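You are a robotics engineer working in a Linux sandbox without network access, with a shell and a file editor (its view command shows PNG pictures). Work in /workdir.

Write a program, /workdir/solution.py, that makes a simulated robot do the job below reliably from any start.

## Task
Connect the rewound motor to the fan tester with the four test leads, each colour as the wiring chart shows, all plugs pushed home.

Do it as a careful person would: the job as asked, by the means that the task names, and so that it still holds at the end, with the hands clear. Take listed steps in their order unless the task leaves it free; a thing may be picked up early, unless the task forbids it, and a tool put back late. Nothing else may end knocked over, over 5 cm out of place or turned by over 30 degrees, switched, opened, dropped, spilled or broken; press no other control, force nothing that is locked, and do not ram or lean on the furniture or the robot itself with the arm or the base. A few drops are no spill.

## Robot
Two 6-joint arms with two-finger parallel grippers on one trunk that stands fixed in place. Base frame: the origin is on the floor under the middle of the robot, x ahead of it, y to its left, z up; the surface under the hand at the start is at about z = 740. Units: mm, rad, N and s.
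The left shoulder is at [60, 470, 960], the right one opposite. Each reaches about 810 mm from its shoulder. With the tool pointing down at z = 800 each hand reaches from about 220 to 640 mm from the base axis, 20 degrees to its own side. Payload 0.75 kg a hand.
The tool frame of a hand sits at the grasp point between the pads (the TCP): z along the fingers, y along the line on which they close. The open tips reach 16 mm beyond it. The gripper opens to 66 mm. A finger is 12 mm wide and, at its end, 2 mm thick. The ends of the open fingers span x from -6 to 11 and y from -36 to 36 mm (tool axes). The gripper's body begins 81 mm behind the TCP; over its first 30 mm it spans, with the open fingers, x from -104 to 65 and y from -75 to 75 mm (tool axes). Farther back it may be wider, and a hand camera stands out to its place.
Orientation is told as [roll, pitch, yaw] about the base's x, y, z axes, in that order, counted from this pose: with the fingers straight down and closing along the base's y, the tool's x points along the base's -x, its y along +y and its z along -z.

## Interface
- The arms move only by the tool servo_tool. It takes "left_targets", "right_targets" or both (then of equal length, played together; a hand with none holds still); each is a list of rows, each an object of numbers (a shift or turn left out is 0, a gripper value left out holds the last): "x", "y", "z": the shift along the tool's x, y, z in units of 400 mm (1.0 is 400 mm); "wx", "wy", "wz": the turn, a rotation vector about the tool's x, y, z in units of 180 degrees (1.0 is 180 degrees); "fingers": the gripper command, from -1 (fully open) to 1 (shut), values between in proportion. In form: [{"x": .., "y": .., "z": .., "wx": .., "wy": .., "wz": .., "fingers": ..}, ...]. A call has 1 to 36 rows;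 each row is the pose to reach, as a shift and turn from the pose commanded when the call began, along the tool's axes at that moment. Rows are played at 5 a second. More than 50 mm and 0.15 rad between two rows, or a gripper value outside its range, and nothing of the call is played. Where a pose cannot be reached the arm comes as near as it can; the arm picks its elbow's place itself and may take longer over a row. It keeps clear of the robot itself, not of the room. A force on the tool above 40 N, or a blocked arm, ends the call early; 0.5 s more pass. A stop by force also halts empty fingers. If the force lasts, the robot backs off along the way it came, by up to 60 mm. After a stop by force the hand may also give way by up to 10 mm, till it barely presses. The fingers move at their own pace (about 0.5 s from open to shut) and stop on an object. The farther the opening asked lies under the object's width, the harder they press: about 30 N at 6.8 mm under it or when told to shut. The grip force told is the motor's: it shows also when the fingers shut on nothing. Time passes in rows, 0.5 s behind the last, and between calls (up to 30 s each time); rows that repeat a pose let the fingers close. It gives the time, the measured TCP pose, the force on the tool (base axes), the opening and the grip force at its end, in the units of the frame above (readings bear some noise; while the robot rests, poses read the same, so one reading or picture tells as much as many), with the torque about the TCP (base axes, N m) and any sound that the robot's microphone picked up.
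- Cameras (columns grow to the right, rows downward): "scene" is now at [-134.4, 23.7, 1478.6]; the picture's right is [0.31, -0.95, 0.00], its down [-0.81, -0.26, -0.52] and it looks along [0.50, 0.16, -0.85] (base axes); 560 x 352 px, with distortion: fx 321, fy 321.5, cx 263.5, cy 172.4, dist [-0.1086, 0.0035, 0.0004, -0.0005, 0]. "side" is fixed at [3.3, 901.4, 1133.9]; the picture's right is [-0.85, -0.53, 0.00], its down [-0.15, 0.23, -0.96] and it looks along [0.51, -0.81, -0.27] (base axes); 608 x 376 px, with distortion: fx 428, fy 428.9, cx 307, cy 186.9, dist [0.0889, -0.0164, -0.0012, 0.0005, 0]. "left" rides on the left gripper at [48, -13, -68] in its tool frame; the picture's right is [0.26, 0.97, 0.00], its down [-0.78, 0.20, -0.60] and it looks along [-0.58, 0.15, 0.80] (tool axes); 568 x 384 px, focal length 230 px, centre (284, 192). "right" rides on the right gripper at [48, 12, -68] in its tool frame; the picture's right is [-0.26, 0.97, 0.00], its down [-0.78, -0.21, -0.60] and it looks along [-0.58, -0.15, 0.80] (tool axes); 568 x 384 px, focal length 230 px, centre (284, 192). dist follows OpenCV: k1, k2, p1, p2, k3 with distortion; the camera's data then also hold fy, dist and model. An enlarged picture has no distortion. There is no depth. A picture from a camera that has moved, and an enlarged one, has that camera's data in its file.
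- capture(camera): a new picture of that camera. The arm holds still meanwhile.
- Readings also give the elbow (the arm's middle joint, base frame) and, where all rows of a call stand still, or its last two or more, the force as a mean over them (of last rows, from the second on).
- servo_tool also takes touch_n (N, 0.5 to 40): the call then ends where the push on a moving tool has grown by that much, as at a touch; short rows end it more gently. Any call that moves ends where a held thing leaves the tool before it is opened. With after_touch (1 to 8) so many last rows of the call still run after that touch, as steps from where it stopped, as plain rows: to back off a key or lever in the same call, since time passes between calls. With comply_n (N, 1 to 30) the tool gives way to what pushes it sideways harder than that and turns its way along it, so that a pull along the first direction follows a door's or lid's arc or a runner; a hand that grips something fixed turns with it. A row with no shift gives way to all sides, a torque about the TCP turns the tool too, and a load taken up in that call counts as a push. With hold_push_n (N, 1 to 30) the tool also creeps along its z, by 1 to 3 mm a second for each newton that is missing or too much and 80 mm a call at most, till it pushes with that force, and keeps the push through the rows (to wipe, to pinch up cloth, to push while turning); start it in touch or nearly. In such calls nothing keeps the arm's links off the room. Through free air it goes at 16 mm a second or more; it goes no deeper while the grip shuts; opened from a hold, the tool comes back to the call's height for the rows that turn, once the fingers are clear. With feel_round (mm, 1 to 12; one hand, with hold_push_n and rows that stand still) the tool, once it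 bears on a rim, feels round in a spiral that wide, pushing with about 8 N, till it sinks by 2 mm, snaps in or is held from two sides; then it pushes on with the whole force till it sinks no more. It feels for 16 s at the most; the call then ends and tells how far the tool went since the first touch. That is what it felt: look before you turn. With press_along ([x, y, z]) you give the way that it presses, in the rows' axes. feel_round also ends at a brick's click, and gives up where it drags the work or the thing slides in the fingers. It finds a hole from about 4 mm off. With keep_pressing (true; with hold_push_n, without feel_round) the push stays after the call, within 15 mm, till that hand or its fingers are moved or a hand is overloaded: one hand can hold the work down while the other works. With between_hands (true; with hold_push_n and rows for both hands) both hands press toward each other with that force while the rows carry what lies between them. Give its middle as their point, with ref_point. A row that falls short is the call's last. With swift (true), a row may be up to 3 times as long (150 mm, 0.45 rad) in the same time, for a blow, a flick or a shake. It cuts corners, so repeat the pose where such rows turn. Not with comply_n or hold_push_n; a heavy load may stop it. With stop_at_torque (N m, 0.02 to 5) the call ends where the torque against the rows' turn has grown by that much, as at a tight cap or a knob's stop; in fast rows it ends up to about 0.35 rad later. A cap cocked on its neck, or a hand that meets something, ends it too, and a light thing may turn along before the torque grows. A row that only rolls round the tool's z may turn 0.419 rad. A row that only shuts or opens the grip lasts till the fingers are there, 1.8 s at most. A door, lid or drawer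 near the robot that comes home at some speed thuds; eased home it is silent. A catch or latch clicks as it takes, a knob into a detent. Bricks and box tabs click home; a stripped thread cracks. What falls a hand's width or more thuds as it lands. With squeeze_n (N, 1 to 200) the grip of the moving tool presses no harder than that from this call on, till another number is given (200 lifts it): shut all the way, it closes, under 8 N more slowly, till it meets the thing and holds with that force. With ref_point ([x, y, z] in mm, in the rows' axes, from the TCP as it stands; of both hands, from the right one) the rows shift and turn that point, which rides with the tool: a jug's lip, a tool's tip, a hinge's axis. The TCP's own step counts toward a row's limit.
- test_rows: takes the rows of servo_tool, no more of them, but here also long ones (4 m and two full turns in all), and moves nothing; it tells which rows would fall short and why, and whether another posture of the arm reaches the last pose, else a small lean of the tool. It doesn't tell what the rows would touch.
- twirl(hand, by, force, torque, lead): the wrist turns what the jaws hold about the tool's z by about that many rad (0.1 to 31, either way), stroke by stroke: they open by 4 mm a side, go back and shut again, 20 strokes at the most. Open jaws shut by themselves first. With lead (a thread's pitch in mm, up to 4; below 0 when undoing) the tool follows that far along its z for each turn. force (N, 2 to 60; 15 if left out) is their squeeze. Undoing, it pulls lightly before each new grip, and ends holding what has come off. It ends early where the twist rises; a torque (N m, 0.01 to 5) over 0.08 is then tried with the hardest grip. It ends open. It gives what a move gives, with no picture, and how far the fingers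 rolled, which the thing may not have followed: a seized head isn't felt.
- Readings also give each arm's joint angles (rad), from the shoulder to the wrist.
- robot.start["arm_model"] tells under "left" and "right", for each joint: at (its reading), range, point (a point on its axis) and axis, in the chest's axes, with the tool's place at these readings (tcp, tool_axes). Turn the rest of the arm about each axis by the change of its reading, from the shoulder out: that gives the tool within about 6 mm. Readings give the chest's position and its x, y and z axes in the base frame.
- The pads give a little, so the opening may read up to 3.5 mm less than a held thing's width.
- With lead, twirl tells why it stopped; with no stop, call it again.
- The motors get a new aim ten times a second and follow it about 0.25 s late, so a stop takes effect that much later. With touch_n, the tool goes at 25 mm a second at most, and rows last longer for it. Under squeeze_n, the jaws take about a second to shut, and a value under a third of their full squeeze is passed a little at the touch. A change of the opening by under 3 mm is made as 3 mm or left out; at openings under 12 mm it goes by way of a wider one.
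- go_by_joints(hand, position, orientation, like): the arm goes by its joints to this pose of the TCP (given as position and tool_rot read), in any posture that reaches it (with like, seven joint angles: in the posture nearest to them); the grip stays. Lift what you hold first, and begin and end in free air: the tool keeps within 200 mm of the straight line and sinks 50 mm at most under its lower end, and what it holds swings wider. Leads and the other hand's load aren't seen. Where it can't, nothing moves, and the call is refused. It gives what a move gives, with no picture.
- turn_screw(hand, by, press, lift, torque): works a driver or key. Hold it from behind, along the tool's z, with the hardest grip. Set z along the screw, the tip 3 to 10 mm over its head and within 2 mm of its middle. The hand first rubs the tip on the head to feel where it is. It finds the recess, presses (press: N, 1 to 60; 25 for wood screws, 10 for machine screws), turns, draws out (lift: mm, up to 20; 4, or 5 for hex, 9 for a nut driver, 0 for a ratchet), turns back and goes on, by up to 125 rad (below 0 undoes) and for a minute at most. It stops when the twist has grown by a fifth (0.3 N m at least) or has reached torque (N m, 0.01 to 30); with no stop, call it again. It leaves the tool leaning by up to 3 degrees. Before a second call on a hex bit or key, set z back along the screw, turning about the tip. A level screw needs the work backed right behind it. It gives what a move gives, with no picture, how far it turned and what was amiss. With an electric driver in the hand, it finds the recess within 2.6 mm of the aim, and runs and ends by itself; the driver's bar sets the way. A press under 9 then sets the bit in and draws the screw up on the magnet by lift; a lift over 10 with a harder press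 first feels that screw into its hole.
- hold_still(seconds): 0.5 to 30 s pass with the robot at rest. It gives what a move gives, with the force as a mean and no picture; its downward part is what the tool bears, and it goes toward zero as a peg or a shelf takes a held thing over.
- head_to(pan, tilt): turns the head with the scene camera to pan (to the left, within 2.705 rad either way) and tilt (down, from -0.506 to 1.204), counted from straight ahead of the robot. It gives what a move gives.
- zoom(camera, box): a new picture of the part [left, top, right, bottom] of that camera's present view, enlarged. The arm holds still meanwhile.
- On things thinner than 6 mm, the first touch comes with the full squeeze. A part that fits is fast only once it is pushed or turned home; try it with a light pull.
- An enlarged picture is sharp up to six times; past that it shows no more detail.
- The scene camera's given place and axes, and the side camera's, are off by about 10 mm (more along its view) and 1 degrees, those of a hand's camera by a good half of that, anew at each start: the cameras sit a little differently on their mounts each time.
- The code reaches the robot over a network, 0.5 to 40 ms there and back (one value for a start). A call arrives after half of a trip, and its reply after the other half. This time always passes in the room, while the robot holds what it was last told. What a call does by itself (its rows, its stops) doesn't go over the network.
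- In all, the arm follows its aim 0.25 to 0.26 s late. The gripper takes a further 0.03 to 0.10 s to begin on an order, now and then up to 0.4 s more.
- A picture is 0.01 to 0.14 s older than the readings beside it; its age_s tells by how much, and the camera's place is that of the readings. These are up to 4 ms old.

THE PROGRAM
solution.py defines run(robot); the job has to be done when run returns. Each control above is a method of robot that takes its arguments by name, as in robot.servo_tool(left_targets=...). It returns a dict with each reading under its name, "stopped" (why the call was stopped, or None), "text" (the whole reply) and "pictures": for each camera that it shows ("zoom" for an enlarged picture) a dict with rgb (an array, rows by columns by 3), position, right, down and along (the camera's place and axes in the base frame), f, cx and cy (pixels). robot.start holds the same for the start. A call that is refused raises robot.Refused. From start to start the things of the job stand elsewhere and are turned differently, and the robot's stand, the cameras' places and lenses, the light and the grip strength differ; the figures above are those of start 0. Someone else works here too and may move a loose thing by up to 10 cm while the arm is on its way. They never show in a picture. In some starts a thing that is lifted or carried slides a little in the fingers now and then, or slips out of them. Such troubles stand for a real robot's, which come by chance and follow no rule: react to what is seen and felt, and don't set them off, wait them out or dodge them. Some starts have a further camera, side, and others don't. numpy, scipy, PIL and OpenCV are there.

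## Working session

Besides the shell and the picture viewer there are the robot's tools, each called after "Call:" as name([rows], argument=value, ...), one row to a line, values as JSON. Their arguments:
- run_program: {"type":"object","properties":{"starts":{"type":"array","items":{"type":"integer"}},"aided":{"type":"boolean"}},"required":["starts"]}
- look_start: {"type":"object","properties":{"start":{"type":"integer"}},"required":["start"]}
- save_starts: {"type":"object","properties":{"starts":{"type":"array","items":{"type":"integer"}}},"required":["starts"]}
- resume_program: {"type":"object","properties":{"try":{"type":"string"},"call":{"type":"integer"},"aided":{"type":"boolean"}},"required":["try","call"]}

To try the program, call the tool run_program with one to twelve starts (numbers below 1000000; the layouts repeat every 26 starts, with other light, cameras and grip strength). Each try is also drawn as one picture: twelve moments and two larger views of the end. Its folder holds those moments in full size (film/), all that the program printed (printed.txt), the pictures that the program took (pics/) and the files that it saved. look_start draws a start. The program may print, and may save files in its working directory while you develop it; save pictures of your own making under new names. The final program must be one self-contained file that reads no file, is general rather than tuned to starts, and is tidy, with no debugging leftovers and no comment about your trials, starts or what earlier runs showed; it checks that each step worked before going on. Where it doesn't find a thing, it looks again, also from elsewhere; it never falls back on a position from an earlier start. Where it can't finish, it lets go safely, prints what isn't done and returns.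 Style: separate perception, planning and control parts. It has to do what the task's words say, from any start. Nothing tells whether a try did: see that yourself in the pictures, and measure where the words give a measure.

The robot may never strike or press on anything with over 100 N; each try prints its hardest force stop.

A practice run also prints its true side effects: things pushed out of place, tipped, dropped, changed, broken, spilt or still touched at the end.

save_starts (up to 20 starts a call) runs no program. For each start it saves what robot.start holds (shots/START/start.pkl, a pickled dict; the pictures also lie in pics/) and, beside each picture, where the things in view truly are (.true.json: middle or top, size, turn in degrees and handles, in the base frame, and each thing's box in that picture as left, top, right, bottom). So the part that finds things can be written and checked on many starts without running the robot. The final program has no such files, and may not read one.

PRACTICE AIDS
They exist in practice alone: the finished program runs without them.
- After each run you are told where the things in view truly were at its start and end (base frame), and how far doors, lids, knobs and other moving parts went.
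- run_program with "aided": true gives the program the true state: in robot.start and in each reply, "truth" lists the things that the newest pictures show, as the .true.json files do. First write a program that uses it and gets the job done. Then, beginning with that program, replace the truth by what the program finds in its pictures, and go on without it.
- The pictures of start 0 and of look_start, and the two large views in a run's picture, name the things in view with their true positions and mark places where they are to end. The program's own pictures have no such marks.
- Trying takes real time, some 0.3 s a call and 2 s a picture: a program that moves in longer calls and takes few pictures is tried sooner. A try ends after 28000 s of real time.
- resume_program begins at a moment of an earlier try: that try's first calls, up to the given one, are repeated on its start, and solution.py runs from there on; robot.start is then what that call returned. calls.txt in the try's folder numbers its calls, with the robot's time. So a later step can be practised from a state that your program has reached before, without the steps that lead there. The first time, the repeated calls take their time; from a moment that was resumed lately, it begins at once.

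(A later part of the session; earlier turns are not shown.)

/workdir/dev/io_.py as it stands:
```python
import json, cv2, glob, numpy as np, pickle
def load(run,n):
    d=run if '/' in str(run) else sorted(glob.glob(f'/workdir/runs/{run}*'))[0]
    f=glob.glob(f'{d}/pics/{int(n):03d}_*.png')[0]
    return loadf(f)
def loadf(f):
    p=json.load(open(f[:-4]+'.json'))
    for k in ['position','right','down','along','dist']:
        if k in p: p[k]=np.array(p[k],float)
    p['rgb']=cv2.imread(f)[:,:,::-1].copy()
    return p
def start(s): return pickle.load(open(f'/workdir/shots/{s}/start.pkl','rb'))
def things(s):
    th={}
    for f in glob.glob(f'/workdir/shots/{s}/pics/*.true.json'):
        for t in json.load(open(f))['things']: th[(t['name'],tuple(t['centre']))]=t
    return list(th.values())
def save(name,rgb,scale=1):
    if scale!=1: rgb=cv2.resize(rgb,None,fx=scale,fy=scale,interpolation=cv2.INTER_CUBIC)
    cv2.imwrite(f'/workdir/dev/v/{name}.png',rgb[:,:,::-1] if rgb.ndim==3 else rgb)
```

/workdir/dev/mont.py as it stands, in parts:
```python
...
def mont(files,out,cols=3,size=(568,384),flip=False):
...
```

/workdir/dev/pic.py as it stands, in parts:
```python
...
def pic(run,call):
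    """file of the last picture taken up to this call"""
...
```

Call:
run_program(starts=[2600,2601,2604,2605,2608,2610,2611,2614,2615,2616,2617,2618])

```text
start 2600: the program ran to its end; ended at 854 s after 563 calls; force stops 0; side effects: none; picture: runs/063_start2600/film.png
truly, at the start (base frame, mm): yellow test lead middle [472.0, 235.0, 743.0]; yellow test plug middle [443.0, 498.0, 746.0], turned -48.0 degrees; yellow test plug middle [505.0, -28.0, 746.0], turned -42.0 degrees; black test lead middle [337.0, 149.0, 743.0]; black test plug middle [362.0, 409.0, 746.0], turned -102.0 degrees; black test plug middle [313.0, -109.0, 746.0], turned -33.0 degrees; red test lead middle [381.0, 112.0, 743.0]; red test plug middle [415.0, 383.0, 746.0], turned -129.0 degrees; red test plug middle [351.0, -158.0, 746.0], turned -26.0 degrees; blue test lead middle [478.0, 146.0, 743.0]; blue test plug middle [476.0, 406.0, 746.0], turned 172.0 degrees; blue test plug middle [471.0, -114.0, 746.0], turned 7.0 degrees; rewound motor middle [608.0, 296.0, 805.0], turned -82.0 degrees; fan tester middle [626.0, 34.0, 815.0], turned -104.0 degrees; cabin fan rotor middle [387.0, -324.0, 754.0], turned -50.0 degrees
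truly, at the end (base frame, mm): yellow test lead middle [425.0, 176.0, 760.0]; yellow test plug middle [532.0, 214.0, 788.0], turned -81.0 degrees; yellow test plug middle [544.0, 30.0, 788.0], turned 77.0 degrees; black test lead middle [411.0, 204.0, 761.0]; black test plug middle [518.0, 304.0, 788.0], turned -78.0 degrees; black test plug middle [566.0, 119.0, 788.0], turned 83.0 degrees; red test lead middle [412.0, 167.0, 758.0]; red test plug middle [511.0, 350.0, 788.0], turned -79.0 degrees; red test plug middle [533.0, -15.0, 788.0], turned -104.0 degrees; blue test lead middle [412.0, 161.0, 761.0]; blue test plug middle [526.0, 259.0, 788.0], turned -78.0 degrees; blue test plug middle [554.0, 75.0, 788.0], turned 78.0 degrees; knurled thumb screw middle [342.0, -472.0, 757.0], turned -90.0 degrees; knurled thumb screw middle [388.0, -472.0, 757.0], turned -90.0 degrees; cabin fan rotor middle [387.0, -324.0, 754.0], turned -50.0 degrees; cabin fan rear guard middle [570.0, -410.0, 762.0], turned -78.0 degrees
All eight plugs are home, as the wiring chart shows.

start 2601: the program ran to its end; ended at 822 s after 544 calls; force stops 0; side effects: none; picture: runs/063_start2601/film.png
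truly, at the start (base frame, mm): yellow test lead middle [335.0, 129.0, 743.0]; yellow test plug middle [382.0, 397.0, 746.0], turned 25.0 degrees; yellow test plug middle [280.0, -137.0, 746.0], turned 39.0 degrees; black test lead middle [325.0, 114.0, 745.0]; black test plug middle [323.0, 373.0, 746.0], turned -144.0 degrees; black test plug middle [320.0, -143.0, 746.0], turned -46.0 degrees; red test lead middle [371.0, 0.0, 743.0]; red test plug middle [379.0, 272.0, 746.0], turned -163.0 degrees; red test plug middle [379.0, -270.0, 746.0], turned -1.0 degrees; blue test lead middle [433.0, -51.0, 743.0]; blue test plug middle [399.0, 207.0, 746.0], turned -144.0 degrees; blue test plug middle [469.0, -308.0, 746.0], turned -10.0 degrees; fan tester middle [533.0, -48.0, 815.0], turned -91.0 degrees; rewound motor middle [558.0, 204.0, 805.0], turned -75.0 degrees; cabin fan rotor middle [337.0, -424.0, 754.0], turned -50.0 degrees
truly, at the end (base frame, mm): yellow test lead middle [352.0, 64.0, 762.0]; yellow test plug middle [491.0, 115.0, 788.0], turned -75.0 degrees; yellow test plug middle [455.0, -69.0, 788.0], turned -92.0 degrees; black test lead middle [338.0, 114.0, 762.0]; black test plug middle [469.0, 204.0, 788.0], turned -80.0 degrees; black test plug middle [456.0, 23.0, 788.0], turned 90.0 degrees; red test lead middle [351.0, 54.0, 756.0]; red test plug middle [456.0, 249.0, 788.0], turned -73.0 degrees; red test plug middle [453.0, -115.0, 788.0], turned -93.0 degrees; blue test lead middle [343.0, 43.0, 758.0]; blue test plug middle [480.0, 160.0, 788.0], turned -74.0 degrees; blue test plug middle [455.0, -23.0, 788.0], turned -93.0 degrees; knurled thumb screw middle [338.0, -572.0, 757.0], turned -90.0 degrees; knurled thumb screw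 middle [292.0, -572.0, 757.0], turned -90.0 degrees; cabin fan rotor middle [337.0, -424.0, 754.0], turned -50.0 degrees; cabin fan rear guard middle [520.0, -510.0, 762.0], turned -78.0 degrees
All eight plugs are home, as the wiring chart shows.

start 2604: the program ran to its end; ended at 857 s after 565 calls; force stops 0; side effects: none; picture: runs/063_start2604/film.png
truly, at the start (base frame, mm): yellow test lead middle [338.0, 211.0, 743.0]; yellow test plug middle [373.0, 481.0, 746.0], turned -33.0 degrees; yellow test plug middle [304.0, -58.0, 746.0], turned -40.0 degrees; black test lead middle [390.0, 99.0, 743.0]; black test plug middle [389.0, 360.0, 746.0], turned -96.0 degrees; black test plug middle [393.0, -160.0, 746.0], turned -27.0 degrees; red test lead middle [416.0, 162.0, 743.0]; red test plug middle [408.0, 435.0, 746.0], turned -119.0 degrees; red test plug middle [426.0, -109.0, 746.0], turned -22.0 degrees; blue test lead middle [504.0, 85.0, 743.0]; blue test plug middle [456.0, 341.0, 746.0], turned -140.0 degrees; blue test plug middle [555.0, -170.0, 746.0], turned -7.0 degrees; fan tester middle [621.0, 27.0, 815.0], turned -98.0 degrees; cabin fan rotor middle [387.0, -324.0, 754.0], turned -50.0 degrees
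truly, at the end (base frame, mm): yellow test lead middle [401.0, 138.0, 762.0]; yellow test plug middle [521.0, 190.0, 788.0], turned -85.0 degrees; yellow test plug middle [540.0, 16.0, 788.0], turned 83.0 degrees; black test lead middle [402.0, 176.0, 762.0]; black test plug middle [512.0, 281.0, 788.0], turned -83.0 degrees; black test plug middle [552.0, 107.0, 788.0], turned 85.0 degrees; red test lead middle [412.0, 150.0, 757.0]; red test plug middle [507.0, 327.0, 788.0], turned -83.0 degrees; red test plug middle [533.0, -30.0, 788.0], turned -99.0 degrees; blue test lead middle [404.0, 142.0, 759.0]; blue test plug middle [516.0, 236.0, 788.0], turned -83.0 degrees; blue test plug middle [546.0, 61.0, 788.0], turned 83.0 degrees; knurled thumb screw middle [342.0, -472.0, 757.0], turned -90.0 degrees; knurled thumb screw middle [388.0, -472.0, 757.0], turned -90.0 degrees; cabin fan rotor middle [387.0, -324.0, 754.0], turned -50.0 degrees; cabin fan rear guard middle [570.0, -410.0, 762.0], turned -78.0 degrees
All eight plugs are home, as the wiring chart shows.

start 2605: the program ran to its end; ended at 809 s after 530 calls; force stops 0; side effects: none; picture: runs/063_start2605/film.png
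truly, at the start (base frame, mm): yellow test lead middle [334.0, 120.0, 743.0]; yellow test plug middle [334.0, 390.0, 746.0], turned -25.0 degrees; yellow test plug middle [298.0, -145.0, 746.0], turned 152.0 degrees; black test lead middle [347.0, 2.0, 744.0]; black test plug middle [316.0, 257.0, 748.0], turned -8.0 degrees; black test plug middle [349.0, -253.0, 746.0], turned -91.0 degrees; red test lead middle [400.0, -53.0, 743.0]; red test plug middle [403.0, 220.0, 746.0], turned -121.0 degrees; red test plug middle [399.0, -324.0, 746.0], turned -24.0 degrees; blue test lead middle [437.0, 64.0, 743.0]; blue test plug middle [414.0, 324.0, 746.0], turned -146.0 degrees; blue test plug middle [464.0, -194.0, 746.0], turned -12.0 degrees; rewound motor middle [584.0, 110.0, 805.0], turned -96.0 degrees; fan tester middle [591.0, -136.0, 815.0], turned -94.0 degrees; cabin fan rotor middle [337.0, -474.0, 754.0], turned -50.0 degrees
truly, at the end (base frame, mm): yellow test lead middle [376.0, -18.0, 762.0]; yellow test plug middle [490.0, 50.0, 788.0], turned 76.0 degrees; yellow test plug middle [511.0, -153.0, 788.0], turned -91.0 degrees; black test lead middle [380.0, 37.0, 760.0]; black test plug middle [500.0, 141.0, 788.0], turned -94.0 degrees; black test plug middle [518.0, -62.0, 788.0], turned -95.0 degrees; red test lead middle [410.0, -2.0, 757.0]; red test plug middle [504.0, 187.0, 788.0], turned -94.0 degrees; red test plug middle [508.0, -199.0, 788.0], turned -96.0 degrees; blue test lead middle [382.0, 11.0, 758.0]; blue test plug middle [495.0, 96.0, 788.0], turned -95.0 degrees; blue test plug middle [513.0, -107.0, 788.0], turned 88.0 degrees; knurled thumb screw middle [338.0, -622.0, 757.0], turned -90.0 degrees; knurled thumb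 screw middle [292.0, -622.0, 757.0], turned -90.0 degrees; cabin fan rotor middle [337.0, -474.0, 754.0], turned -50.0 degrees; cabin fan rear guard middle [520.0, -560.0, 762.0], turned -78.0 degrees
All eight plugs are home, as the wiring chart shows.

start 2608: the program ran to its end; ended at 892 s after 589 calls; force stops 0; side effects: none; picture: runs/063_start2608/film.png
truly, at the start (base frame, mm): yellow test lead middle [247.0, 47.0, 743.0]; yellow test plug middle [252.0, 319.0, 746.0], turned -27.0 degrees; yellow test plug middle [242.0, -225.0, 746.0], turned -33.0 degrees; black test lead middle [298.0, 52.0, 743.0]; black test plug middle [319.0, 312.0, 746.0], turned -101.0 degrees; black test plug middle [279.0, -207.0, 746.0], turned -32.0 degrees; red test lead middle [399.0, 137.0, 743.0]; red test plug middle [397.0, 409.0, 746.0], turned -109.0 degrees; red test plug middle [403.0, -133.0, 746.0], turned -1.0 degrees; blue test lead middle [364.0, 59.0, 743.0]; blue test plug middle [446.0, 298.0, 746.0], turned -158.0 degrees; blue test plug middle [337.0, -197.0, 746.0], turned -46.0 degrees; fan tester middle [550.0, -46.0, 815.0], turned -104.0 degrees; rewound motor middle [565.0, 212.0, 805.0], turned -79.0 degrees; cabin fan rotor middle [337.0, -374.0, 754.0], turned -50.0 degrees
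truly, at the end (base frame, mm): yellow test lead middle [343.0, 51.0, 762.0]; yellow test plug middle [492.0, 129.0, 788.0], turned -79.0 degrees; yellow test plug middle [468.0, -56.0, 788.0], turned -99.0 degrees; black test lead middle [350.0, 137.0, 762.0]; black test plug middle [475.0, 219.0, 788.0], turned -77.0 degrees; black test plug middle [487.0, 33.0, 788.0], turned 80.0 degrees; red test lead middle [355.0, 89.0, 758.0]; red test plug middle [466.0, 264.0, 788.0], turned 99.0 degrees; red test plug middle [459.0, -102.0, 788.0], turned 81.0 degrees; blue test lead middle [353.0, 84.0, 759.0]; blue test plug middle [483.0, 174.0, 788.0], turned -77.0 degrees; blue test plug middle [477.0, -12.0, 788.0], turned -102.0 degrees; knurled thumb screw middle [292.0, -522.0, 757.0], turned -90.0 degrees; knurled thumb screw middle [338.0, -522.0, 757.0], turned -90.0 degrees; cabin fan rotor middle [337.0, -374.0, 754.0], turned -50.0 degrees; cabin fan rear guard middle [520.0, -460.0, 762.0], turned -78.0 degrees
All eight plugs are home, as the wiring chart shows.

start 2610: the program ran to its end; ended at 1015 s after 655 calls; force stops 0; side effects: none; picture: runs/063_start2610/film.png
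truly, at the start (base frame, mm): yellow test lead middle [297.0, 197.0, 743.0]; yellow test plug middle [294.0, 469.0, 746.0], turned -25.0 degrees; yellow test plug middle [301.0, -75.0, 746.0], turned -32.0 degrees; black test lead middle [328.0, 57.0, 743.0]; black test plug middle [347.0, 317.0, 746.0], turned -100.0 degrees; black test plug middle [310.0, -202.0, 746.0], turned -32.0 degrees; red test lead middle [396.0, 124.0, 743.0]; red test plug middle [401.0, 397.0, 746.0], turned -121.0 degrees; red test plug middle [394.0, -147.0, 746.0], turned -24.0 degrees; blue test lead middle [481.0, 44.0, 743.0]; blue test plug middle [426.0, 298.0, 746.0], turned -139.0 degrees; blue test plug middle [539.0, -209.0, 746.0], turned -5.0 degrees; rewound motor middle [571.0, 236.0, 805.0], turned -79.0 degrees; fan tester middle [588.0, -11.0, 815.0], turned -86.0 degrees; cabin fan rotor middle [337.0, -374.0, 754.0], turned -50.0 degrees
truly, at the end (base frame, mm): yellow test lead middle [372.0, 67.0, 761.0]; yellow test plug middle [499.0, 153.0, 788.0], turned -79.0 degrees; yellow test plug middle [511.0, -40.0, 788.0], turned -87.0 degrees; black test lead middle [369.0, 113.0, 760.0]; black test plug middle [481.0, 243.0, 788.0], turned 99.0 degrees; black test plug middle [504.0, 52.0, 788.0], turned -89.0 degrees; red test lead middle [393.0, 87.0, 757.0]; red test plug middle [473.0, 288.0, 788.0], turned -77.0 degrees; red test plug middle [514.0, -86.0, 788.0], turned 97.0 degrees; blue test lead middle [374.0, 86.0, 758.0]; blue test plug middle [491.0, 198.0, 788.0], turned -79.0 degrees; blue test plug middle [507.0, 6.0, 788.0], turned 105.0 degrees; knurled thumb screw middle [338.0, -522.0, 757.0], turned -90.0 degrees; knurled thumb screw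 middle [292.0, -522.0, 757.0], turned -90.0 degrees; cabin fan rotor middle [337.0, -374.0, 754.0], turned -50.0 degrees; cabin fan rear guard middle [520.0, -460.0, 762.0], turned -78.0 degrees
Setback: the black plug can't be taken as it lies.
Setback: the black plug can't be taken as it lies.
Setback: the fingers did not get astride the black plug.
All eight plugs are home, as the wiring chart shows.

start 2611: the program ran to its end; ended at 809 s after 527 calls; force stops 0; side effects: none; picture: runs/063_start2611/film.png
truly, at the start (base frame, mm): yellow test lead middle [271.0, 95.0, 743.0]; yellow test plug middle [279.0, 367.0, 746.0], turned -27.0 degrees; yellow test plug middle [262.0, -176.0, 746.0], turned -34.0 degrees; black test lead middle [337.0, 73.0, 743.0]; black test plug middle [355.0, 334.0, 746.0], turned -100.0 degrees; black test plug middle [319.0, -185.0, 746.0], turned -32.0 degrees; red test lead middle [370.0, 39.0, 743.0]; red test plug middle [386.0, 311.0, 746.0], turned -124.0 degrees; red test plug middle [358.0, -232.0, 746.0], turned -27.0 degrees; blue test lead middle [436.0, 91.0, 743.0]; blue test plug middle [457.0, 351.0, 746.0], turned -155.0 degrees; blue test plug middle [419.0, -168.0, 746.0], turned -22.0 degrees; rewound motor middle [571.0, 220.0, 805.0], turned -94.0 degrees; fan tester middle [592.0, -28.0, 815.0], turned -92.0 degrees
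truly, at the end (base frame, mm): yellow test lead middle [360.0, 60.0, 761.0]; yellow test plug middle [480.0, 157.0, 788.0], turned -92.0 degrees; yellow test plug middle [512.0, -47.0, 788.0], turned -92.0 degrees; black test lead middle [373.0, 146.0, 762.0]; black test plug middle [486.0, 249.0, 788.0], turned -90.0 degrees; black test plug middle [517.0, 44.0, 788.0], turned 89.0 degrees; red test lead middle [406.0, 101.0, 756.0]; red test plug middle [489.0, 294.0, 788.0], turned -91.0 degrees; red test plug middle [510.0, -93.0, 788.0], turned -94.0 degrees; blue test lead middle [373.0, 102.0, 759.0]; blue test plug middle [483.0, 203.0, 788.0], turned -91.0 degrees; blue test plug middle [514.0, -2.0, 788.0], turned -93.0 degrees; knurled thumb screw middle [338.0, -522.0, 757.0], turned -90.0 degrees; knurled thumb screw middle [292.0, -522.0, 757.0], turned -90.0 degrees; cabin fan rotor middle [337.0, -374.0, 754.0], turned -50.0 degrees; cabin fan rear guard middle [520.0, -460.0, 762.0], turned -78.0 degrees
All eight plugs are home, as the wiring chart shows.

start 2614: the program ran to its end; ended at 1796 s after 978 calls; force stops 0; side effects: none; picture: runs/063_start2614/film.png
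truly, at the start (base frame, mm): yellow test lead middle [271.0, 167.0, 743.0]; yellow test plug middle [279.0, 438.0, 746.0], turned -27.0 degrees; yellow test plug middle [262.0, -105.0, 746.0], turned -34.0 degrees; black test lead middle [367.0, 40.0, 744.0]; black test plug middle [354.0, 296.0, 746.0], turned -30.0 degrees; black test plug middle [352.0, -211.0, 746.0], turned 175.0 degrees; red test lead middle [381.0, 137.0, 742.0]; red test plug middle [364.0, 408.0, 746.0], turned -119.0 degrees; red test plug middle [401.0, -131.0, 746.0], turned 46.0 degrees; blue test lead middle [364.0, 52.0, 744.0]; blue test plug middle [420.0, 306.0, 746.0], turned -83.0 degrees; blue test plug middle [316.0, -203.0, 746.0], turned -75.0 degrees; fan tester middle [571.0, -14.0, 815.0], turned -82.0 degrees; cabin fan rotor middle [337.0, -374.0, 754.0], turned -50.0 degrees; rewound motor middle [576.0, 239.0, 805.0], turned -88.0 degrees
truly, at the end (base frame, mm): yellow test lead middle [360.0, 56.0, 761.0]; yellow test plug middle [491.0, 167.0, 788.0], turned -86.0 degrees; yellow test plug middle [497.0, -46.0, 788.0], turned -80.0 degrees; black test lead middle [363.0, 146.0, 760.0]; black test plug middle [489.0, 259.0, 788.0], turned -84.0 degrees; black test plug middle [484.0, 45.0, 788.0], turned 98.0 degrees; red test lead middle [443.0, 96.0, 762.0]; red test plug middle [488.0, 304.0, 759.0], turned -38.0 degrees; red test plug middle [503.0, -92.0, 788.0], turned -84.0 degrees; blue test lead middle [366.0, 96.0, 759.0]; blue test plug middle [490.0, 213.0, 788.0], turned -85.0 degrees; blue test plug middle [489.0, -1.0, 788.0], turned -83.0 degrees; knurled thumb screw middle [338.0, -522.0, 757.0], turned -90.0 degrees; knurled thumb screw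 middle [292.0, -522.0, 757.0], turned -90.0 degrees; cabin fan rotor middle [337.0, -374.0, 754.0], turned -50.0 degrees; cabin fan rear guard middle [520.0, -460.0, 762.0], turned -78.0 degrees
Setback: no loose plug was found within reach.
Setback: no loose plug was found within reach.
Setback: no loose plug was found within reach.
Setback: no loose plug was found within reach.
Setback: no loose plug was found within reach.
Setback: no loose plug was found within reach.
Setback: no loose plug was found within reach.
Setback: no loose plug was found within reach.
Setback: no loose plug was found within reach.
Not done: the red lead is not plugged into the motor.

start 2615: the program ran to its end; ended at 826 s after 538 calls; force stops 0; side effects: none; picture: runs/063_start2615/film.png
truly, at the start (base frame, mm): yellow test lead middle [326.0, 161.0, 743.0]; yellow test plug middle [365.0, 430.0, 746.0], turned -4.0 degrees; yellow test plug middle [280.0, -106.0, 746.0], turned -15.0 degrees; black test lead middle [294.0, 82.0, 743.0]; black test plug middle [274.0, 342.0, 746.0], turned 6.0 degrees; black test plug middle [344.0, -173.0, 746.0], turned 177.0 degrees; red test lead middle [373.0, 40.0, 743.0]; red test plug middle [368.0, 313.0, 746.0], turned -121.0 degrees; red test plug middle [381.0, -231.0, 746.0], turned -18.0 degrees; blue test lead middle [429.0, 92.0, 743.0]; blue test plug middle [422.0, 353.0, 746.0], turned -149.0 degrees; blue test plug middle [440.0, -167.0, 746.0], turned -16.0 degrees; rewound motor middle [575.0, 176.0, 805.0], turned -96.0 degrees; fan tester middle [555.0, -73.0, 815.0], turned -98.0 degrees
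truly, at the end (base frame, mm): yellow test lead middle [346.0, 46.0, 761.0]; yellow test plug middle [481.0, 117.0, 788.0], turned -95.0 degrees; yellow test plug middle [473.0, -85.0, 788.0], turned -94.0 degrees; black test lead middle [360.0, 121.0, 761.0]; black test plug middle [491.0, 209.0, 788.0], turned -93.0 degrees; black test plug middle [485.0, 6.0, 788.0], turned 91.0 degrees; red test lead middle [385.0, 72.0, 757.0]; red test plug middle [496.0, 254.0, 788.0], turned -93.0 degrees; red test plug middle [466.0, -131.0, 788.0], turned -100.0 degrees; blue test lead middle [358.0, 81.0, 759.0]; blue test plug middle [486.0, 163.0, 788.0], turned -95.0 degrees; blue test plug middle [479.0, -40.0, 788.0], turned -99.0 degrees; knurled thumb screw middle [338.0, -572.0, 757.0], turned -90.0 degrees; knurled thumb screw middle [292.0, -572.0, 757.0], turned -90.0 degrees; cabin fan rotor middle [337.0, -424.0, 754.0], turned -50.0 degrees; cabin fan rear guard middle [520.0, -510.0, 762.0], turned -78.0 degrees
All eight plugs are home, as the wiring chart shows.

start 2616: the program ran to its end; ended at 839 s after 546 calls; force stops 0; side effects: none; picture: runs/063_start2616/film.png
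truly, at the start (base frame, mm): yellow test lead middle [248.0, 92.0, 743.0]; yellow test plug middle [252.0, 364.0, 746.0], turned -26.0 degrees; yellow test plug middle [245.0, -180.0, 746.0], turned -33.0 degrees; black test lead middle [407.0, 56.0, 743.0]; black test plug middle [342.0, 308.0, 746.0], turned 0.0 degrees; black test plug middle [479.0, -192.0, 747.0], turned -72.0 degrees; red test lead middle [462.0, 4.0, 743.0]; red test plug middle [452.0, 277.0, 746.0], turned -122.0 degrees; red test plug middle [474.0, -267.0, 746.0], turned 27.0 degrees; blue test lead middle [357.0, 50.0, 743.0]; blue test plug middle [419.0, 303.0, 746.0], turned 174.0 degrees; blue test plug middle [322.0, -206.0, 746.0], turned -13.0 degrees; rewound motor middle [578.0, 211.0, 805.0], turned -92.0 degrees; fan tester middle [590.0, -26.0, 815.0], turned -94.0 degrees; cabin fan rotor middle [337.0, -374.0, 754.0], turned -50.0 degrees
truly, at the end (base frame, mm): yellow test lead middle [363.0, 61.0, 761.0]; yellow test plug middle [489.0, 145.0, 788.0], turned -90.0 degrees; yellow test plug middle [510.0, -44.0, 788.0], turned -92.0 degrees; black test lead middle [418.0, 151.0, 763.0]; black test plug middle [492.0, 237.0, 788.0], turned 87.0 degrees; black test plug middle [516.0, 48.0, 788.0], turned 87.0 degrees; red test lead middle [401.0, 91.0, 756.0]; red test plug middle [494.0, 283.0, 788.0], turned -89.0 degrees; red test plug middle [508.0, -90.0, 788.0], turned -95.0 degrees; blue test lead middle [374.0, 95.0, 760.0]; blue test plug middle [492.0, 191.0, 788.0], turned -90.0 degrees; blue test plug middle [513.0, 2.0, 788.0], turned 94.0 degrees; knurled thumb screw middle [338.0, -522.0, 757.0], turned -90.0 degrees; knurled thumb screw middle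 [292.0, -522.0, 757.0], turned -90.0 degrees; cabin fan rotor middle [337.0, -374.0, 754.0], turned -50.0 degrees; cabin fan rear guard middle [520.0, -460.0, 762.0], turned -78.0 degrees
All eight plugs are home, as the wiring chart shows.

start 2617: the program ran to its end; ended at 800 s after 544 calls; force stops 0; side effects: none; picture: runs/063_start2617/film.png
truly, at the start (base frame, mm): yellow test lead middle [342.0, 93.0, 743.0]; yellow test plug middle [336.0, 365.0, 746.0], turned -24.0 degrees; yellow test plug middle [349.0, -178.0, 746.0], turned -31.0 degrees; black test lead middle [383.0, 159.0, 743.0]; black test plug middle [404.0, 419.0, 746.0], turned -101.0 degrees; black test plug middle [364.0, -99.0, 746.0], turned -32.0 degrees; red test lead middle [423.0, 106.0, 743.0]; red test plug middle [438.0, 379.0, 746.0], turned -123.0 degrees; red test plug middle [412.0, -165.0, 746.0], turned -26.0 degrees; blue test lead middle [517.0, 148.0, 743.0]; blue test plug middle [515.0, 409.0, 746.0], turned -151.0 degrees; blue test plug middle [522.0, -111.0, 746.0], turned -17.0 degrees; fan tester middle [622.0, -9.0, 815.0], turned -89.0 degrees; cabin fan rotor middle [387.0, -374.0, 754.0], turned -50.0 degrees
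truly, at the end (base frame, mm): yellow test lead middle [405.0, 82.0, 761.0]; yellow test plug middle [535.0, 177.0, 788.0], turned -96.0 degrees; yellow test plug middle [544.0, -33.0, 788.0], turned -87.0 degrees; black test lead middle [419.0, 170.0, 760.0]; black test plug middle [548.0, 268.0, 788.0], turned -96.0 degrees; black test plug middle [542.0, 59.0, 788.0], turned 97.0 degrees; red test lead middle [458.0, 123.0, 756.0]; red test plug middle [555.0, 314.0, 788.0], turned -97.0 degrees; red test plug middle [544.0, -79.0, 788.0], turned -90.0 degrees; blue test lead middle [421.0, 126.0, 760.0]; blue test plug middle [541.0, 223.0, 788.0], turned -96.0 degrees; blue test plug middle [544.0, 13.0, 788.0], turned 92.0 degrees; knurled thumb screw middle [342.0, -522.0, 757.0], turned -90.0 degrees; knurled thumb screw middle [388.0, -522.0, 757.0], turned -90.0 degrees; cabin fan rotor middle [387.0, -374.0, 754.0], turned -50.0 degrees; cabin fan rear guard middle [570.0, -460.0, 762.0], turned -78.0 degrees
All eight plugs are home, as the wiring chart shows.

start 2618: the program ran to its end; ended at 758 s after 506 calls; force stops 0; side effects: none; picture: runs/063_start2618/film.png
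truly, at the start (base frame, mm): yellow test lead middle [358.0, 157.0, 743.0]; yellow test plug middle [414.0, 420.0, 746.0], turned -66.0 degrees; yellow test plug middle [307.0, -102.0, 746.0], turned -159.0 degrees; black test lead middle [354.0, 8.0, 743.0]; black test plug middle [411.0, 256.0, 746.0], turned -114.0 degrees; black test plug middle [328.0, -245.0, 746.0], turned -71.0 degrees; red test lead middle [404.0, 12.0, 743.0]; red test plug middle [438.0, 283.0, 746.0], turned -131.0 degrees; red test plug middle [374.0, -257.0, 746.0], turned -23.0 degrees; blue test lead middle [478.0, 15.0, 743.0]; blue test plug middle [482.0, 276.0, 746.0], turned -152.0 degrees; blue test plug middle [477.0, -244.0, 746.0], turned -18.0 degrees; rewound motor middle [597.0, 190.0, 805.0], turned -80.0 degrees; fan tester middle [582.0, -71.0, 815.0], turned -87.0 degrees
truly, at the end (base frame, mm): yellow test lead middle [384.0, 24.0, 762.0]; yellow test plug middle [523.0, 108.0, 788.0], turned -80.0 degrees; yellow test plug middle [505.0, -99.0, 789.0], turned -81.0 degrees; black test lead middle [379.0, 66.0, 760.0]; black test plug middle [507.0, 199.0, 788.0], turned -79.0 degrees; black test plug middle [499.0, -7.0, 788.0], turned -87.0 degrees; red test lead middle [409.0, 42.0, 756.0]; red test plug middle [500.0, 244.0, 788.0], turned 98.0 degrees; red test plug middle [507.0, -145.0, 788.0], turned -89.0 degrees; blue test lead middle [385.0, 35.0, 759.0]; blue test plug middle [515.0, 153.0, 788.0], turned 98.0 degrees; blue test plug middle [502.0, -53.0, 788.0], turned -88.0 degrees; knurled thumb screw middle [342.0, -572.0, 757.0], turned -90.0 degrees; knurled thumb screw middle [388.0, -572.0, 757.0], turned -90.0 degrees; cabin fan rotor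 middle [387.0, -424.0, 754.0], turned -50.0 degrees; cabin fan rear guard middle [570.0, -510.0, 762.0], turned -78.0 degrees
All eight plugs are home, as the wiring chart shows.
```

```bash
cd /workdir; python3 dev/summ.py 063_start2614 063_start2610; grep -n "CHOICE\|RESEAT\|heard\|inspect\|PRINT" runs/063_start2614/log.txt | head -60 | cut -c1-150
```

```text
== 063_start2610
  blu/m l t20 r-15 s-15 @56 a(1 -0 1) sw20 w12 i-5/12 z-0 p1 e2(0.6 -0.8)>(7.6 -0.3 -0.5) SNAP F4 n8 d6
  bla/m l t20 r0 s0 @111 a(-0 -2 1) sw13 w12 i5/12 z0 p0 e7(-0.2 -0.4)>(7.1 0.0 -0.7) SNAP F7 n13 d7
  blu/t r t15 r-15 s180 TOW0 @177 a(-1 2 0) sw13 w12 lay aside ([ 449.  -200.   746.5] -68.87)
  blu/t r t30 r5 s0 @218 a(-1 1 1) sw13 w12 i10/12 z-0 p11 e5(-0.1 -0.1)>(6.0 -0.2 -0.0) SNAP F6 n12 d8
  red/m l t20 r-10 s-15 @279 a(-2 -1 1) sw17 w12 i5/12 z-0 p1 e3(0.7 -0.1)>(8.1 -0.1 -0.7) SNAP F3 n6 d5
  red/t r t25 r5 s0 @331 a(-3 1 1) sw12 w12 i5/12 z0 p5 e11(0.1 0.6)>(6.7 0.1 0.1) SNAP F4 n10 d7
  bla/t l t30 r15 s0 @402
  bla/t l t35 r5 s15 @406
  bla/t l t30 r20 s0 @409
  bla/t l t35 r5 s15 @412
  bla/t l t30 r20 s0 @415 <<Setback: the black plug can't be taken as it lies.>>
  bla/t l t25 r20 s-15 @421
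  bla/t l t35 r0 s15 @425
  bla/t l t35 r5 s15 @428
  bla/t l t35 r5 s15 @431
  bla/t l t35 r5 s15 @434 <<Setback: the black plug can't be taken as it lies.>>
  bla/t r t-30 r0 s0 TOW28 @440 a(-2 1 6) a(0 0 7) a(-1 1 6) <<Setback: the fingers did not get astride the black plug.>>
  yel/t r t25 r0 s15 @477 a(-2 1 2) sw13 w12 i5/12 z-2 p4 e4(-0.4 0.4)>(7.3 0.2 -0.1) SNAP F4 n7 d5
  yel/m l t30 r0 s0 @531 a(0 -2 2) sw12 w12 i0/12 z-1 p10 e3(0.3 0.1)>(6.7 0.1 -0.2) SNAP F5 n10 d7
  bla/t l t25 r20 s-15 @588
  bla/t l t30 r15 s0 @592
  bla/t r t30 r0 s0 @595 a(-3 1 2) sw12 w12 i15/4 z-0 p10 e2(-0.1 -0.6)>(8.4 0.2 0.3) SNAP F4 n11 d5 <<All eight plugs are home, as the wiring chart shows.>>
== 063_start2614
  blu/m l t20 r-10 s0 @55 a(-1 -2 -0) sw12 w12 i5/12 z0 p0 e3(0.7 -0.6)>(6.2 -0.2 -0.2) SNAP F6 n12 d7
  bla/m l t20 r0 s0 @115 a(0 -1 -0) sw19 w13 i5/12 z2 p0 e1(-0.5 0.0)>(6.3 0.8 -0.7) SNAP F8 n16 d7
  red/t r t25 r10 s0 @178 a(-1 0 1) sw12 w12 i5/12 z0 p5 e6(0.4 -0.4)>(6.9 0.2 0.5) SNAP F5 n9 d6
  bla/t l t25 r10 s0 @241
  bla/t l t30 r5 s0 @245
  bla/t l t30 r5 s0 @248
  bla/t l t30 r10 s0 @251 a(0 2 2) sw12 w12 i-10/12 z-0 p10 e4(-0.4 0.6)>(6.3 -0.4 -0.6) SNAP F5 n12 d9
  blu/t r t30 r0 s0 @311 a(-1 1 1) sw12 w12 i5/12 z0 p10 e6(-0.0 -0.7)>(6.8 -0.0 0.3) SNAP F6 n11 d6
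  yel/m l t30 r0 s0 @372 a(-1 -1 1) sw14 w12 i5/12 z-0 p10 e4(-0.4 0.2)>(7.6 -0.0 -0.3) SNAP F4 n6 d5
  yel/t r t25 r-5 s0 @423 a(0 0 1) sw12 w12 i0/12 z0 p4 e4(-0.5 0.7)>(7.5 0.3 0.2) SNAP F4 n7 d5 <<Setback: no loose plug was found within reach.>> <<Setback: no loose plug was found within reach.>> <<Setback: no loose plug was found within reach.>> <<Setback: no loose plug was found within reach.>>
  red/m inf @733 <<Setback: no loose plug was found within reach.>>
  red/m inf @762 <<Setback: no loose plug was found within reach.>> <<Setback: no loose plug was found within reach.>> <<Setback: no loose plug was found within reach.>>
  red/m inf @930
  red/m inf @957 <<Setback: no loose plug was found within reach.>> <<Not done: the red lead is not plugged into the motor.>>
81:CHOICE blue motor 0.00 (left 20.00 -10.00 0.00 0.00 False) call 55
142:   heard: snap call 106
152:CHOICE black motor 0.00 (left 20.00 0.00 0.00 0.00 False) call 115
215:   heard: snap call 170
225:CHOICE red tester 0.00 (right 25.00 10.00 0.00 0.00 False) call 178
290:   heard: snap call 232
300:CHOICE black tester 0.00 (left 25.00 10.00 0.00 0.00 False) call 241
307:CHOICE black tester 0.00 (left 30.00 5.00 0.00 0.00 False) call 245
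314:CHOICE black tester 0.00 (left 30.00 5.00 0.00 0.00 False) call 248
321:CHOICE black tester 0.00 (left 30.00 10.00 0.00 0.00 False) call 251
382:   heard: snap call 302
391:CHOICE blue tester 0.00 (right 30.00 0.00 0.00 0.00 False) call 311
452:   heard: snap call 363
460:CHOICE yellow motor 0.00 (left 30.00 0.00 0.00 0.00 False) call 372
514:   heard: snap call 414
522:CHOICE yellow tester 0.00 (right 25.00 -5.00 0.00 0.00 False) call 423
578:   heard: snap call 471
602:PRINT Setback: no loose plug was found within reach.
623:PRINT Setback: no loose plug was found within reach.
644:PRINT Setback: no loose plug was found within reach.
665:PRINT Setback: no loose plug was found within reach.
679:CHOICE red motor inf None call 733
687:PRINT Setback: no loose plug was found within reach.
692:CHOICE red motor inf None call 762
709:PRINT Setback: no loose plug was found within reach.
730:PRINT Setback: no loose plug was found within reach.
751:PRINT Setback: no loose plug was found within reach.
756:CHOICE red motor inf None call 930
766:CHOICE red motor inf None call 957
774:PRINT Setback: no loose plug was found within reach.
775:PRINT Not done: the red lead is not plugged into the motor.
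```

View /workdir/runs/063_start2614/film.png

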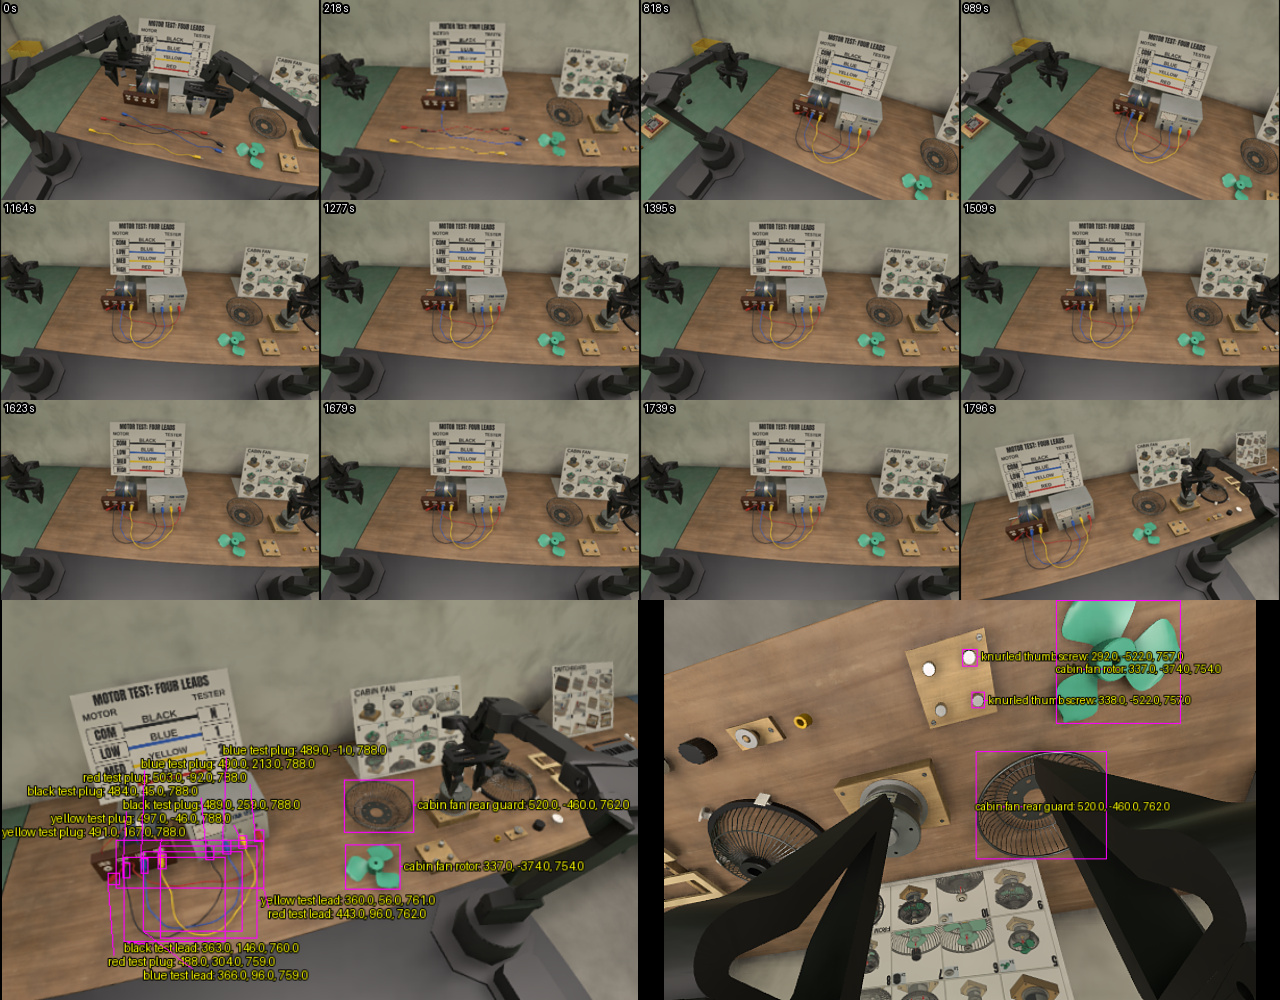

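```bash
cd /workdir; cat dev/pic.py dev/mont.py dev/t43.py; grep -n "lying red" runs/063_start2614/log.txt | head -14 | cut -c1-200; grep -n "zoom" runs/063_start2614/calls.txt | sed -n 1,5p | cut -c1-200;  grep -n "scene" runs/063_start2614/calls.txt | cut -c1-100 | sed -n 10,60p
```

```text
import glob,re
def pic(run,call):
    """file of the last picture taken up to this call"""
    d=f'/workdir/runs/{run}'; n=0
    for l in open(d+'/calls.txt'):
        w=l.split()
        if w and w[0].isdigit() and int(w[0])<=call and w[-1] in('zoom','capture'): n+=1
    f=sorted((x for x in glob.glob(d+'/pics/*') if not x.endswith('json') and not x.split('/')[-1].startswith('000')),key=lambda x:int(x.split('/')[-1].split('_')[0]))
    return f[n-1]
import sys, cv2, numpy as np, glob, os
def mont(files,out,cols=3,size=(568,384),flip=False):
    ims=[]
    for f in files:
        im=cv2.imread(f) if isinstance(f,str) else f
        if flip: im=im[::-1,::-1].copy()
        s=min(size[0]/im.shape[1],size[1]/im.shape[0])
        if abs(s-1)>0.03 or s<1: im=cv2.resize(im,(int(im.shape[1]*s),int(im.shape[0]*s)),interpolation=cv2.INTER_AREA)
        c=np.zeros((size[1],size[0],3),np.uint8); c[:im.shape[0],:im.shape[1]]=im[:size[1],:size[0]]
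        if isinstance(f,str): cv2.putText(c,os.path.basename(f)[:-4],(3,size[1]-6),0,0.5,(0,255,255),1)
        ims.append(c)
    while len(ims)%cols: ims.append(np.zeros_like(ims[0]))
    cv2.imwrite(out,np.vstack([np.hstack(ims[i:i+cols]) for i in range(0,len(ims),cols)]))
if __name__=='__main__':
    run=sys.argv[1]; nums=sys.argv[2].split(',')
    d=glob.glob(f'/workdir/runs/{run}*')[0]
    files=[]
    for n in nums: files+=sorted(glob.glob(f'{d}/pics/{int(n):03d}_*.png'))
    cols=int(sys.argv[3]) if len(sys.argv)>3 else 3
    sc=float(sys.argv[4]) if len(sys.argv)>4 else 1
    mont(files,'/workdir/dev/v/m.png',cols,(int(568*sc),int(384*sc)))
import sys,glob,re
import sol
from sol import *
from io_ import loadf
from pic import pic
from mont import mont
sol.log=lambda *a:None
def survey(run,k=0):
    L=open(f'/workdir/runs/{run}/log.txt').read().splitlines()
    ch=[i for i,l in enumerate(L) if l.startswith('CHOICE') and L[i-1].startswith('lying')]
    i=ch[k]; call=int(L[i].split()[-1])
    ad=[l for l in L[:i] if l.startswith('adopt')]
    shift=np.array([float(x) for x in re.findall(r'-?\d+\.?\d*',ad[-1])][-3:]) if ad else np.zeros(3)
    views=[]
    for c in (call-1,call):
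        p=loadf(pic(run,c)); views.append(View(p,View(p).camera.shifted(shift)))
    panels=[]
    for l in L:
        if l.startswith('panel'):
            n=[float(x) for x in re.findall(r'-?\d+\.?\d*',l)]; panels.append(Panel(l.split()[1],level_pose(*n[1:4],n[4]*DEG).shifted(shift),None,None))
    return views,panels[:2]
XS,YS=np.arange(100,700,2.0),np.arange(-500,700,2.0)
PL=grid(XS,YS,(BENCH_Z,)).reshape(len(XS),len(YS),3)
def bird(views):
    im=np.zeros(PL.shape,np.float32)
    for v in views:
        w=v.warp(v.rgb,PL); im=np.where(w.sum(2,keepdims=True)>0,w,im)
    return im.astype(np.uint8)
def px(p): return (int((p[1]-YS[0])/2),int((p[0]-XS[0])/2))
def bench_outline(views):
    xs, ys = (np.arange(c - e - 60, c + e, 4.0) for c, e in zip(BENCH_MIDDLE, BENCH_EXTENT))
    places = grid(xs, ys, (BENCH_Z,)).reshape(len(xs), len(ys), 3)
    wood = np.max([view.warp(colour_mask(view, "wood"), places) for view in views], 0)
    labels, _ = ndimage.label(ndimage.binary_opening(blurred(wood, 2.0) > 0.5, np.ones((5, 5))))
    top = labels == np.bincount(labels[labels > 0]).argmax()
    return cv2.convexHull(places[top][:, :2].astype(np.float32))
if __name__=='__main__':
    ims=[]
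    for d in sorted(sum((glob.glob(f'/workdir/runs/{a}*') for a in sys.argv[1:]),[])):
        run=d.split('/')[-1]; views,panels=survey(run)
        im=bird(views).copy(); h=bench_outline(views)[:,0]
        cv2.polylines(im,[np.array([px(p) for p in h])],True,(0,255,0),1)
        im=im[::-1,::-1,::-1].copy(); cv2.putText(im,run,(5,15),0,0.5,(0,255,255),1); ims.append(im)
        print(run,[np.round(p.pose.position[:2]) for p in panels],'edge',[round(400-cv2.pointPolygonTest(h,(400.0,y),True)) for y in (0.,150.)])
    mont(ims,'v/a.jpg',3,(600,300))
80:lying red ((1.30 [371.5 405.5] 86.00) (1.29 [ 407.5 -127. ] -84.00))
151:lying red ((1.30 [371.5 405.5] 86.00) (1.30 [ 407.5 -127. ] -84.00))
224:lying red ((1.29 [402.5 -84.5] -74.50))
299:lying red ()
390:lying red ()
459:lying red ()
521:lying red ()
584:lying red ()
585:lying red ()
586:lying red ()
587:lying red ()
588:lying red ()
589:lying red ()
590:lying red ()
10:10 25.6 s zoom
11:11 26.3 s zoom
12:12 26.4 s zoom
13:13 26.6 s zoom
16:16 36.5 s zoom
```

```bash
cd /workdir/dev; python3 - <<'P'
from pic import pic
from mont import mont
r='063_start2614'
mont([pic(r,c) for c in (54,114,177,240,371,732)],'v/a.jpg',2,(640,400))
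P
```

```text
(no output)
```

View /workdir/dev/v/a.jpg

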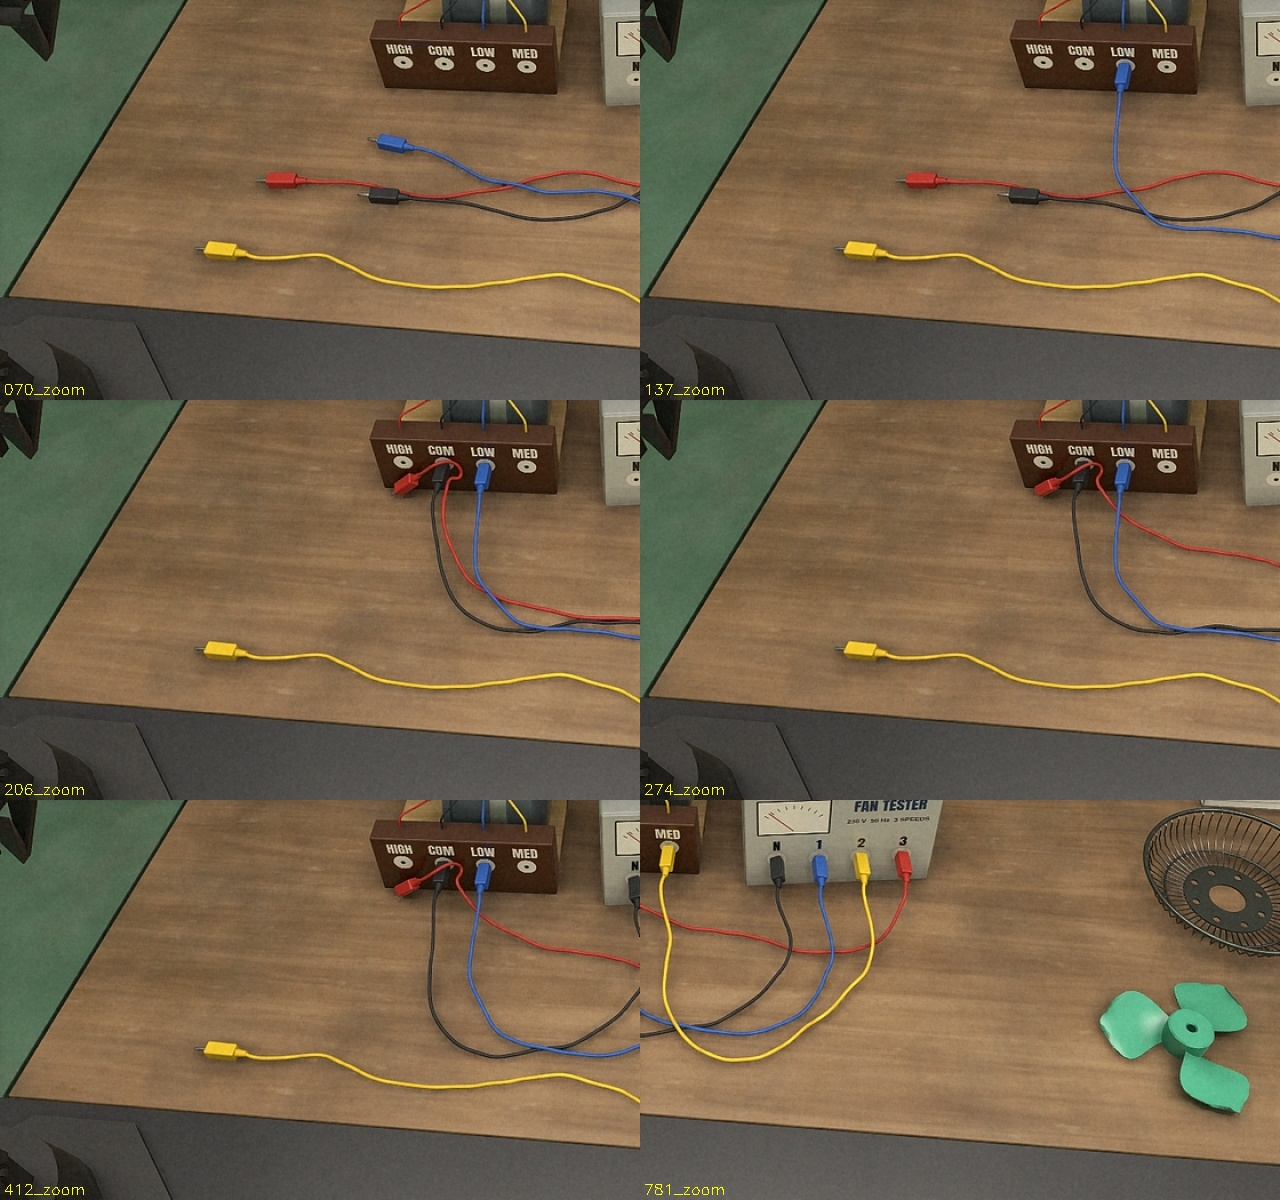

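```bash
cd /workdir/dev; sed -n 152,216p ../runs/063_start2614/log.txt | grep -v "land\|edge\|press\|enter " | cut -c1-140; ls ../runs/063_start2614/ | sed -n 16,34p
```

```text
CHOICE black motor 0.00 (left 20.00 0.00 0.00 0.00 False) call 115
sight ((1.30 [-6.5  3.5  0. ] 2.50))
refit [355.2 302.2 739.5] [91.  -0.9  0.5] 0.99 99
      d029_plug
direction -1.00 6.82 0.95
cover 0.00
SEEN [ 6.1  6.4 -7. ][0. 0. 2.] 0.00
refit [355.6 298.9 741.5] [91.  -0.5  0.5] 0.97 114
      d030_plug
direction -1.00 6.48 0.93
refit [355.3 298.7 742.6] [91.1 -0.6  0.2] 0.98 104
      d031_plug
refit [355.5 298.4 743.3] [91.2 -0.1 -0. ] 0.99 88
      d032_plug
astride 0.33 -1.17 -0.07 [-3.   2.6 14.9]
soft width 19.40 [-3.6  2.4 15.5]
width 13.20 [-2.8  3.5 15.8]
held [-0.5  0.4  1.4][ 0.   0.5 -0.1] abs [-0.9  0.4  1.5][ 0.   0.5 -0.1] 0.81 61
cover 0.00
track motor 0 0.64 [-0.  0.  0.][ 0.  0. -0.]
insertion 2.53 (12.00 5.00)
      d034_high
lookout 0.89 [ 0.5 -0.9 -1.1][0.2 0.2 0.6] 0.87 141
words 1.00 0.80 0.00
twist [ 0.5 -0.9 -1.1][0.2 0.2 0.6]
held [ 0.4  0.1 -0.5][ 0.  -0.1 -0.1] abs [-0.5  0.5  1. ][ 0.   0.4 -0.2] 0.85 60
      d036_near
measure [-1.1 -0.2 -1.3][-0.1  0.  -0.1] 0.95 104
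  tip [-15.2  -0.4   1.1]
held [ 0.4  0.  -0.2][ 0.  -0.6 -0.1] abs [-0.1  0.6  0.8][ 0.1 -0.2 -0.2] 0.86 62
      d039_near
measure [-0.1  0.1 -0.1][-0. -0. -0.] 0.85 102
  tip [-5.  -0.5  0. ]
entered? [ 6.3  0.8 -0.7] [-11.8   4.2   0.5]
   heard: snap call 170
d015_high.jpg
d016_high.jpg
d017_plug.jpg
d018_plug.jpg
d019_plug.jpg
d020_plug.jpg
d021_held.jpg
d022_high.jpg
d023_held.jpg
d024_near.jpg
d025_wide.jpg
d026_held.jpg
d027_near.jpg
d028_wide.jpg
d029_plug.jpg
d030_plug.jpg
d031_plug.jpg
d032_plug.jpg
d033_held.jpg
```

```bash
cd /workdir/dev; python3 - <<'P'
from mont import mont
import glob
d='/workdir/runs/063_start2614/'
mont([glob.glob(d+f'd{n:03d}_*')[0] for n in (29,31,32,33,34,35,36,37,40)],'v/a.jpg',3,(426,288))
P
```

```text
(no output)
```

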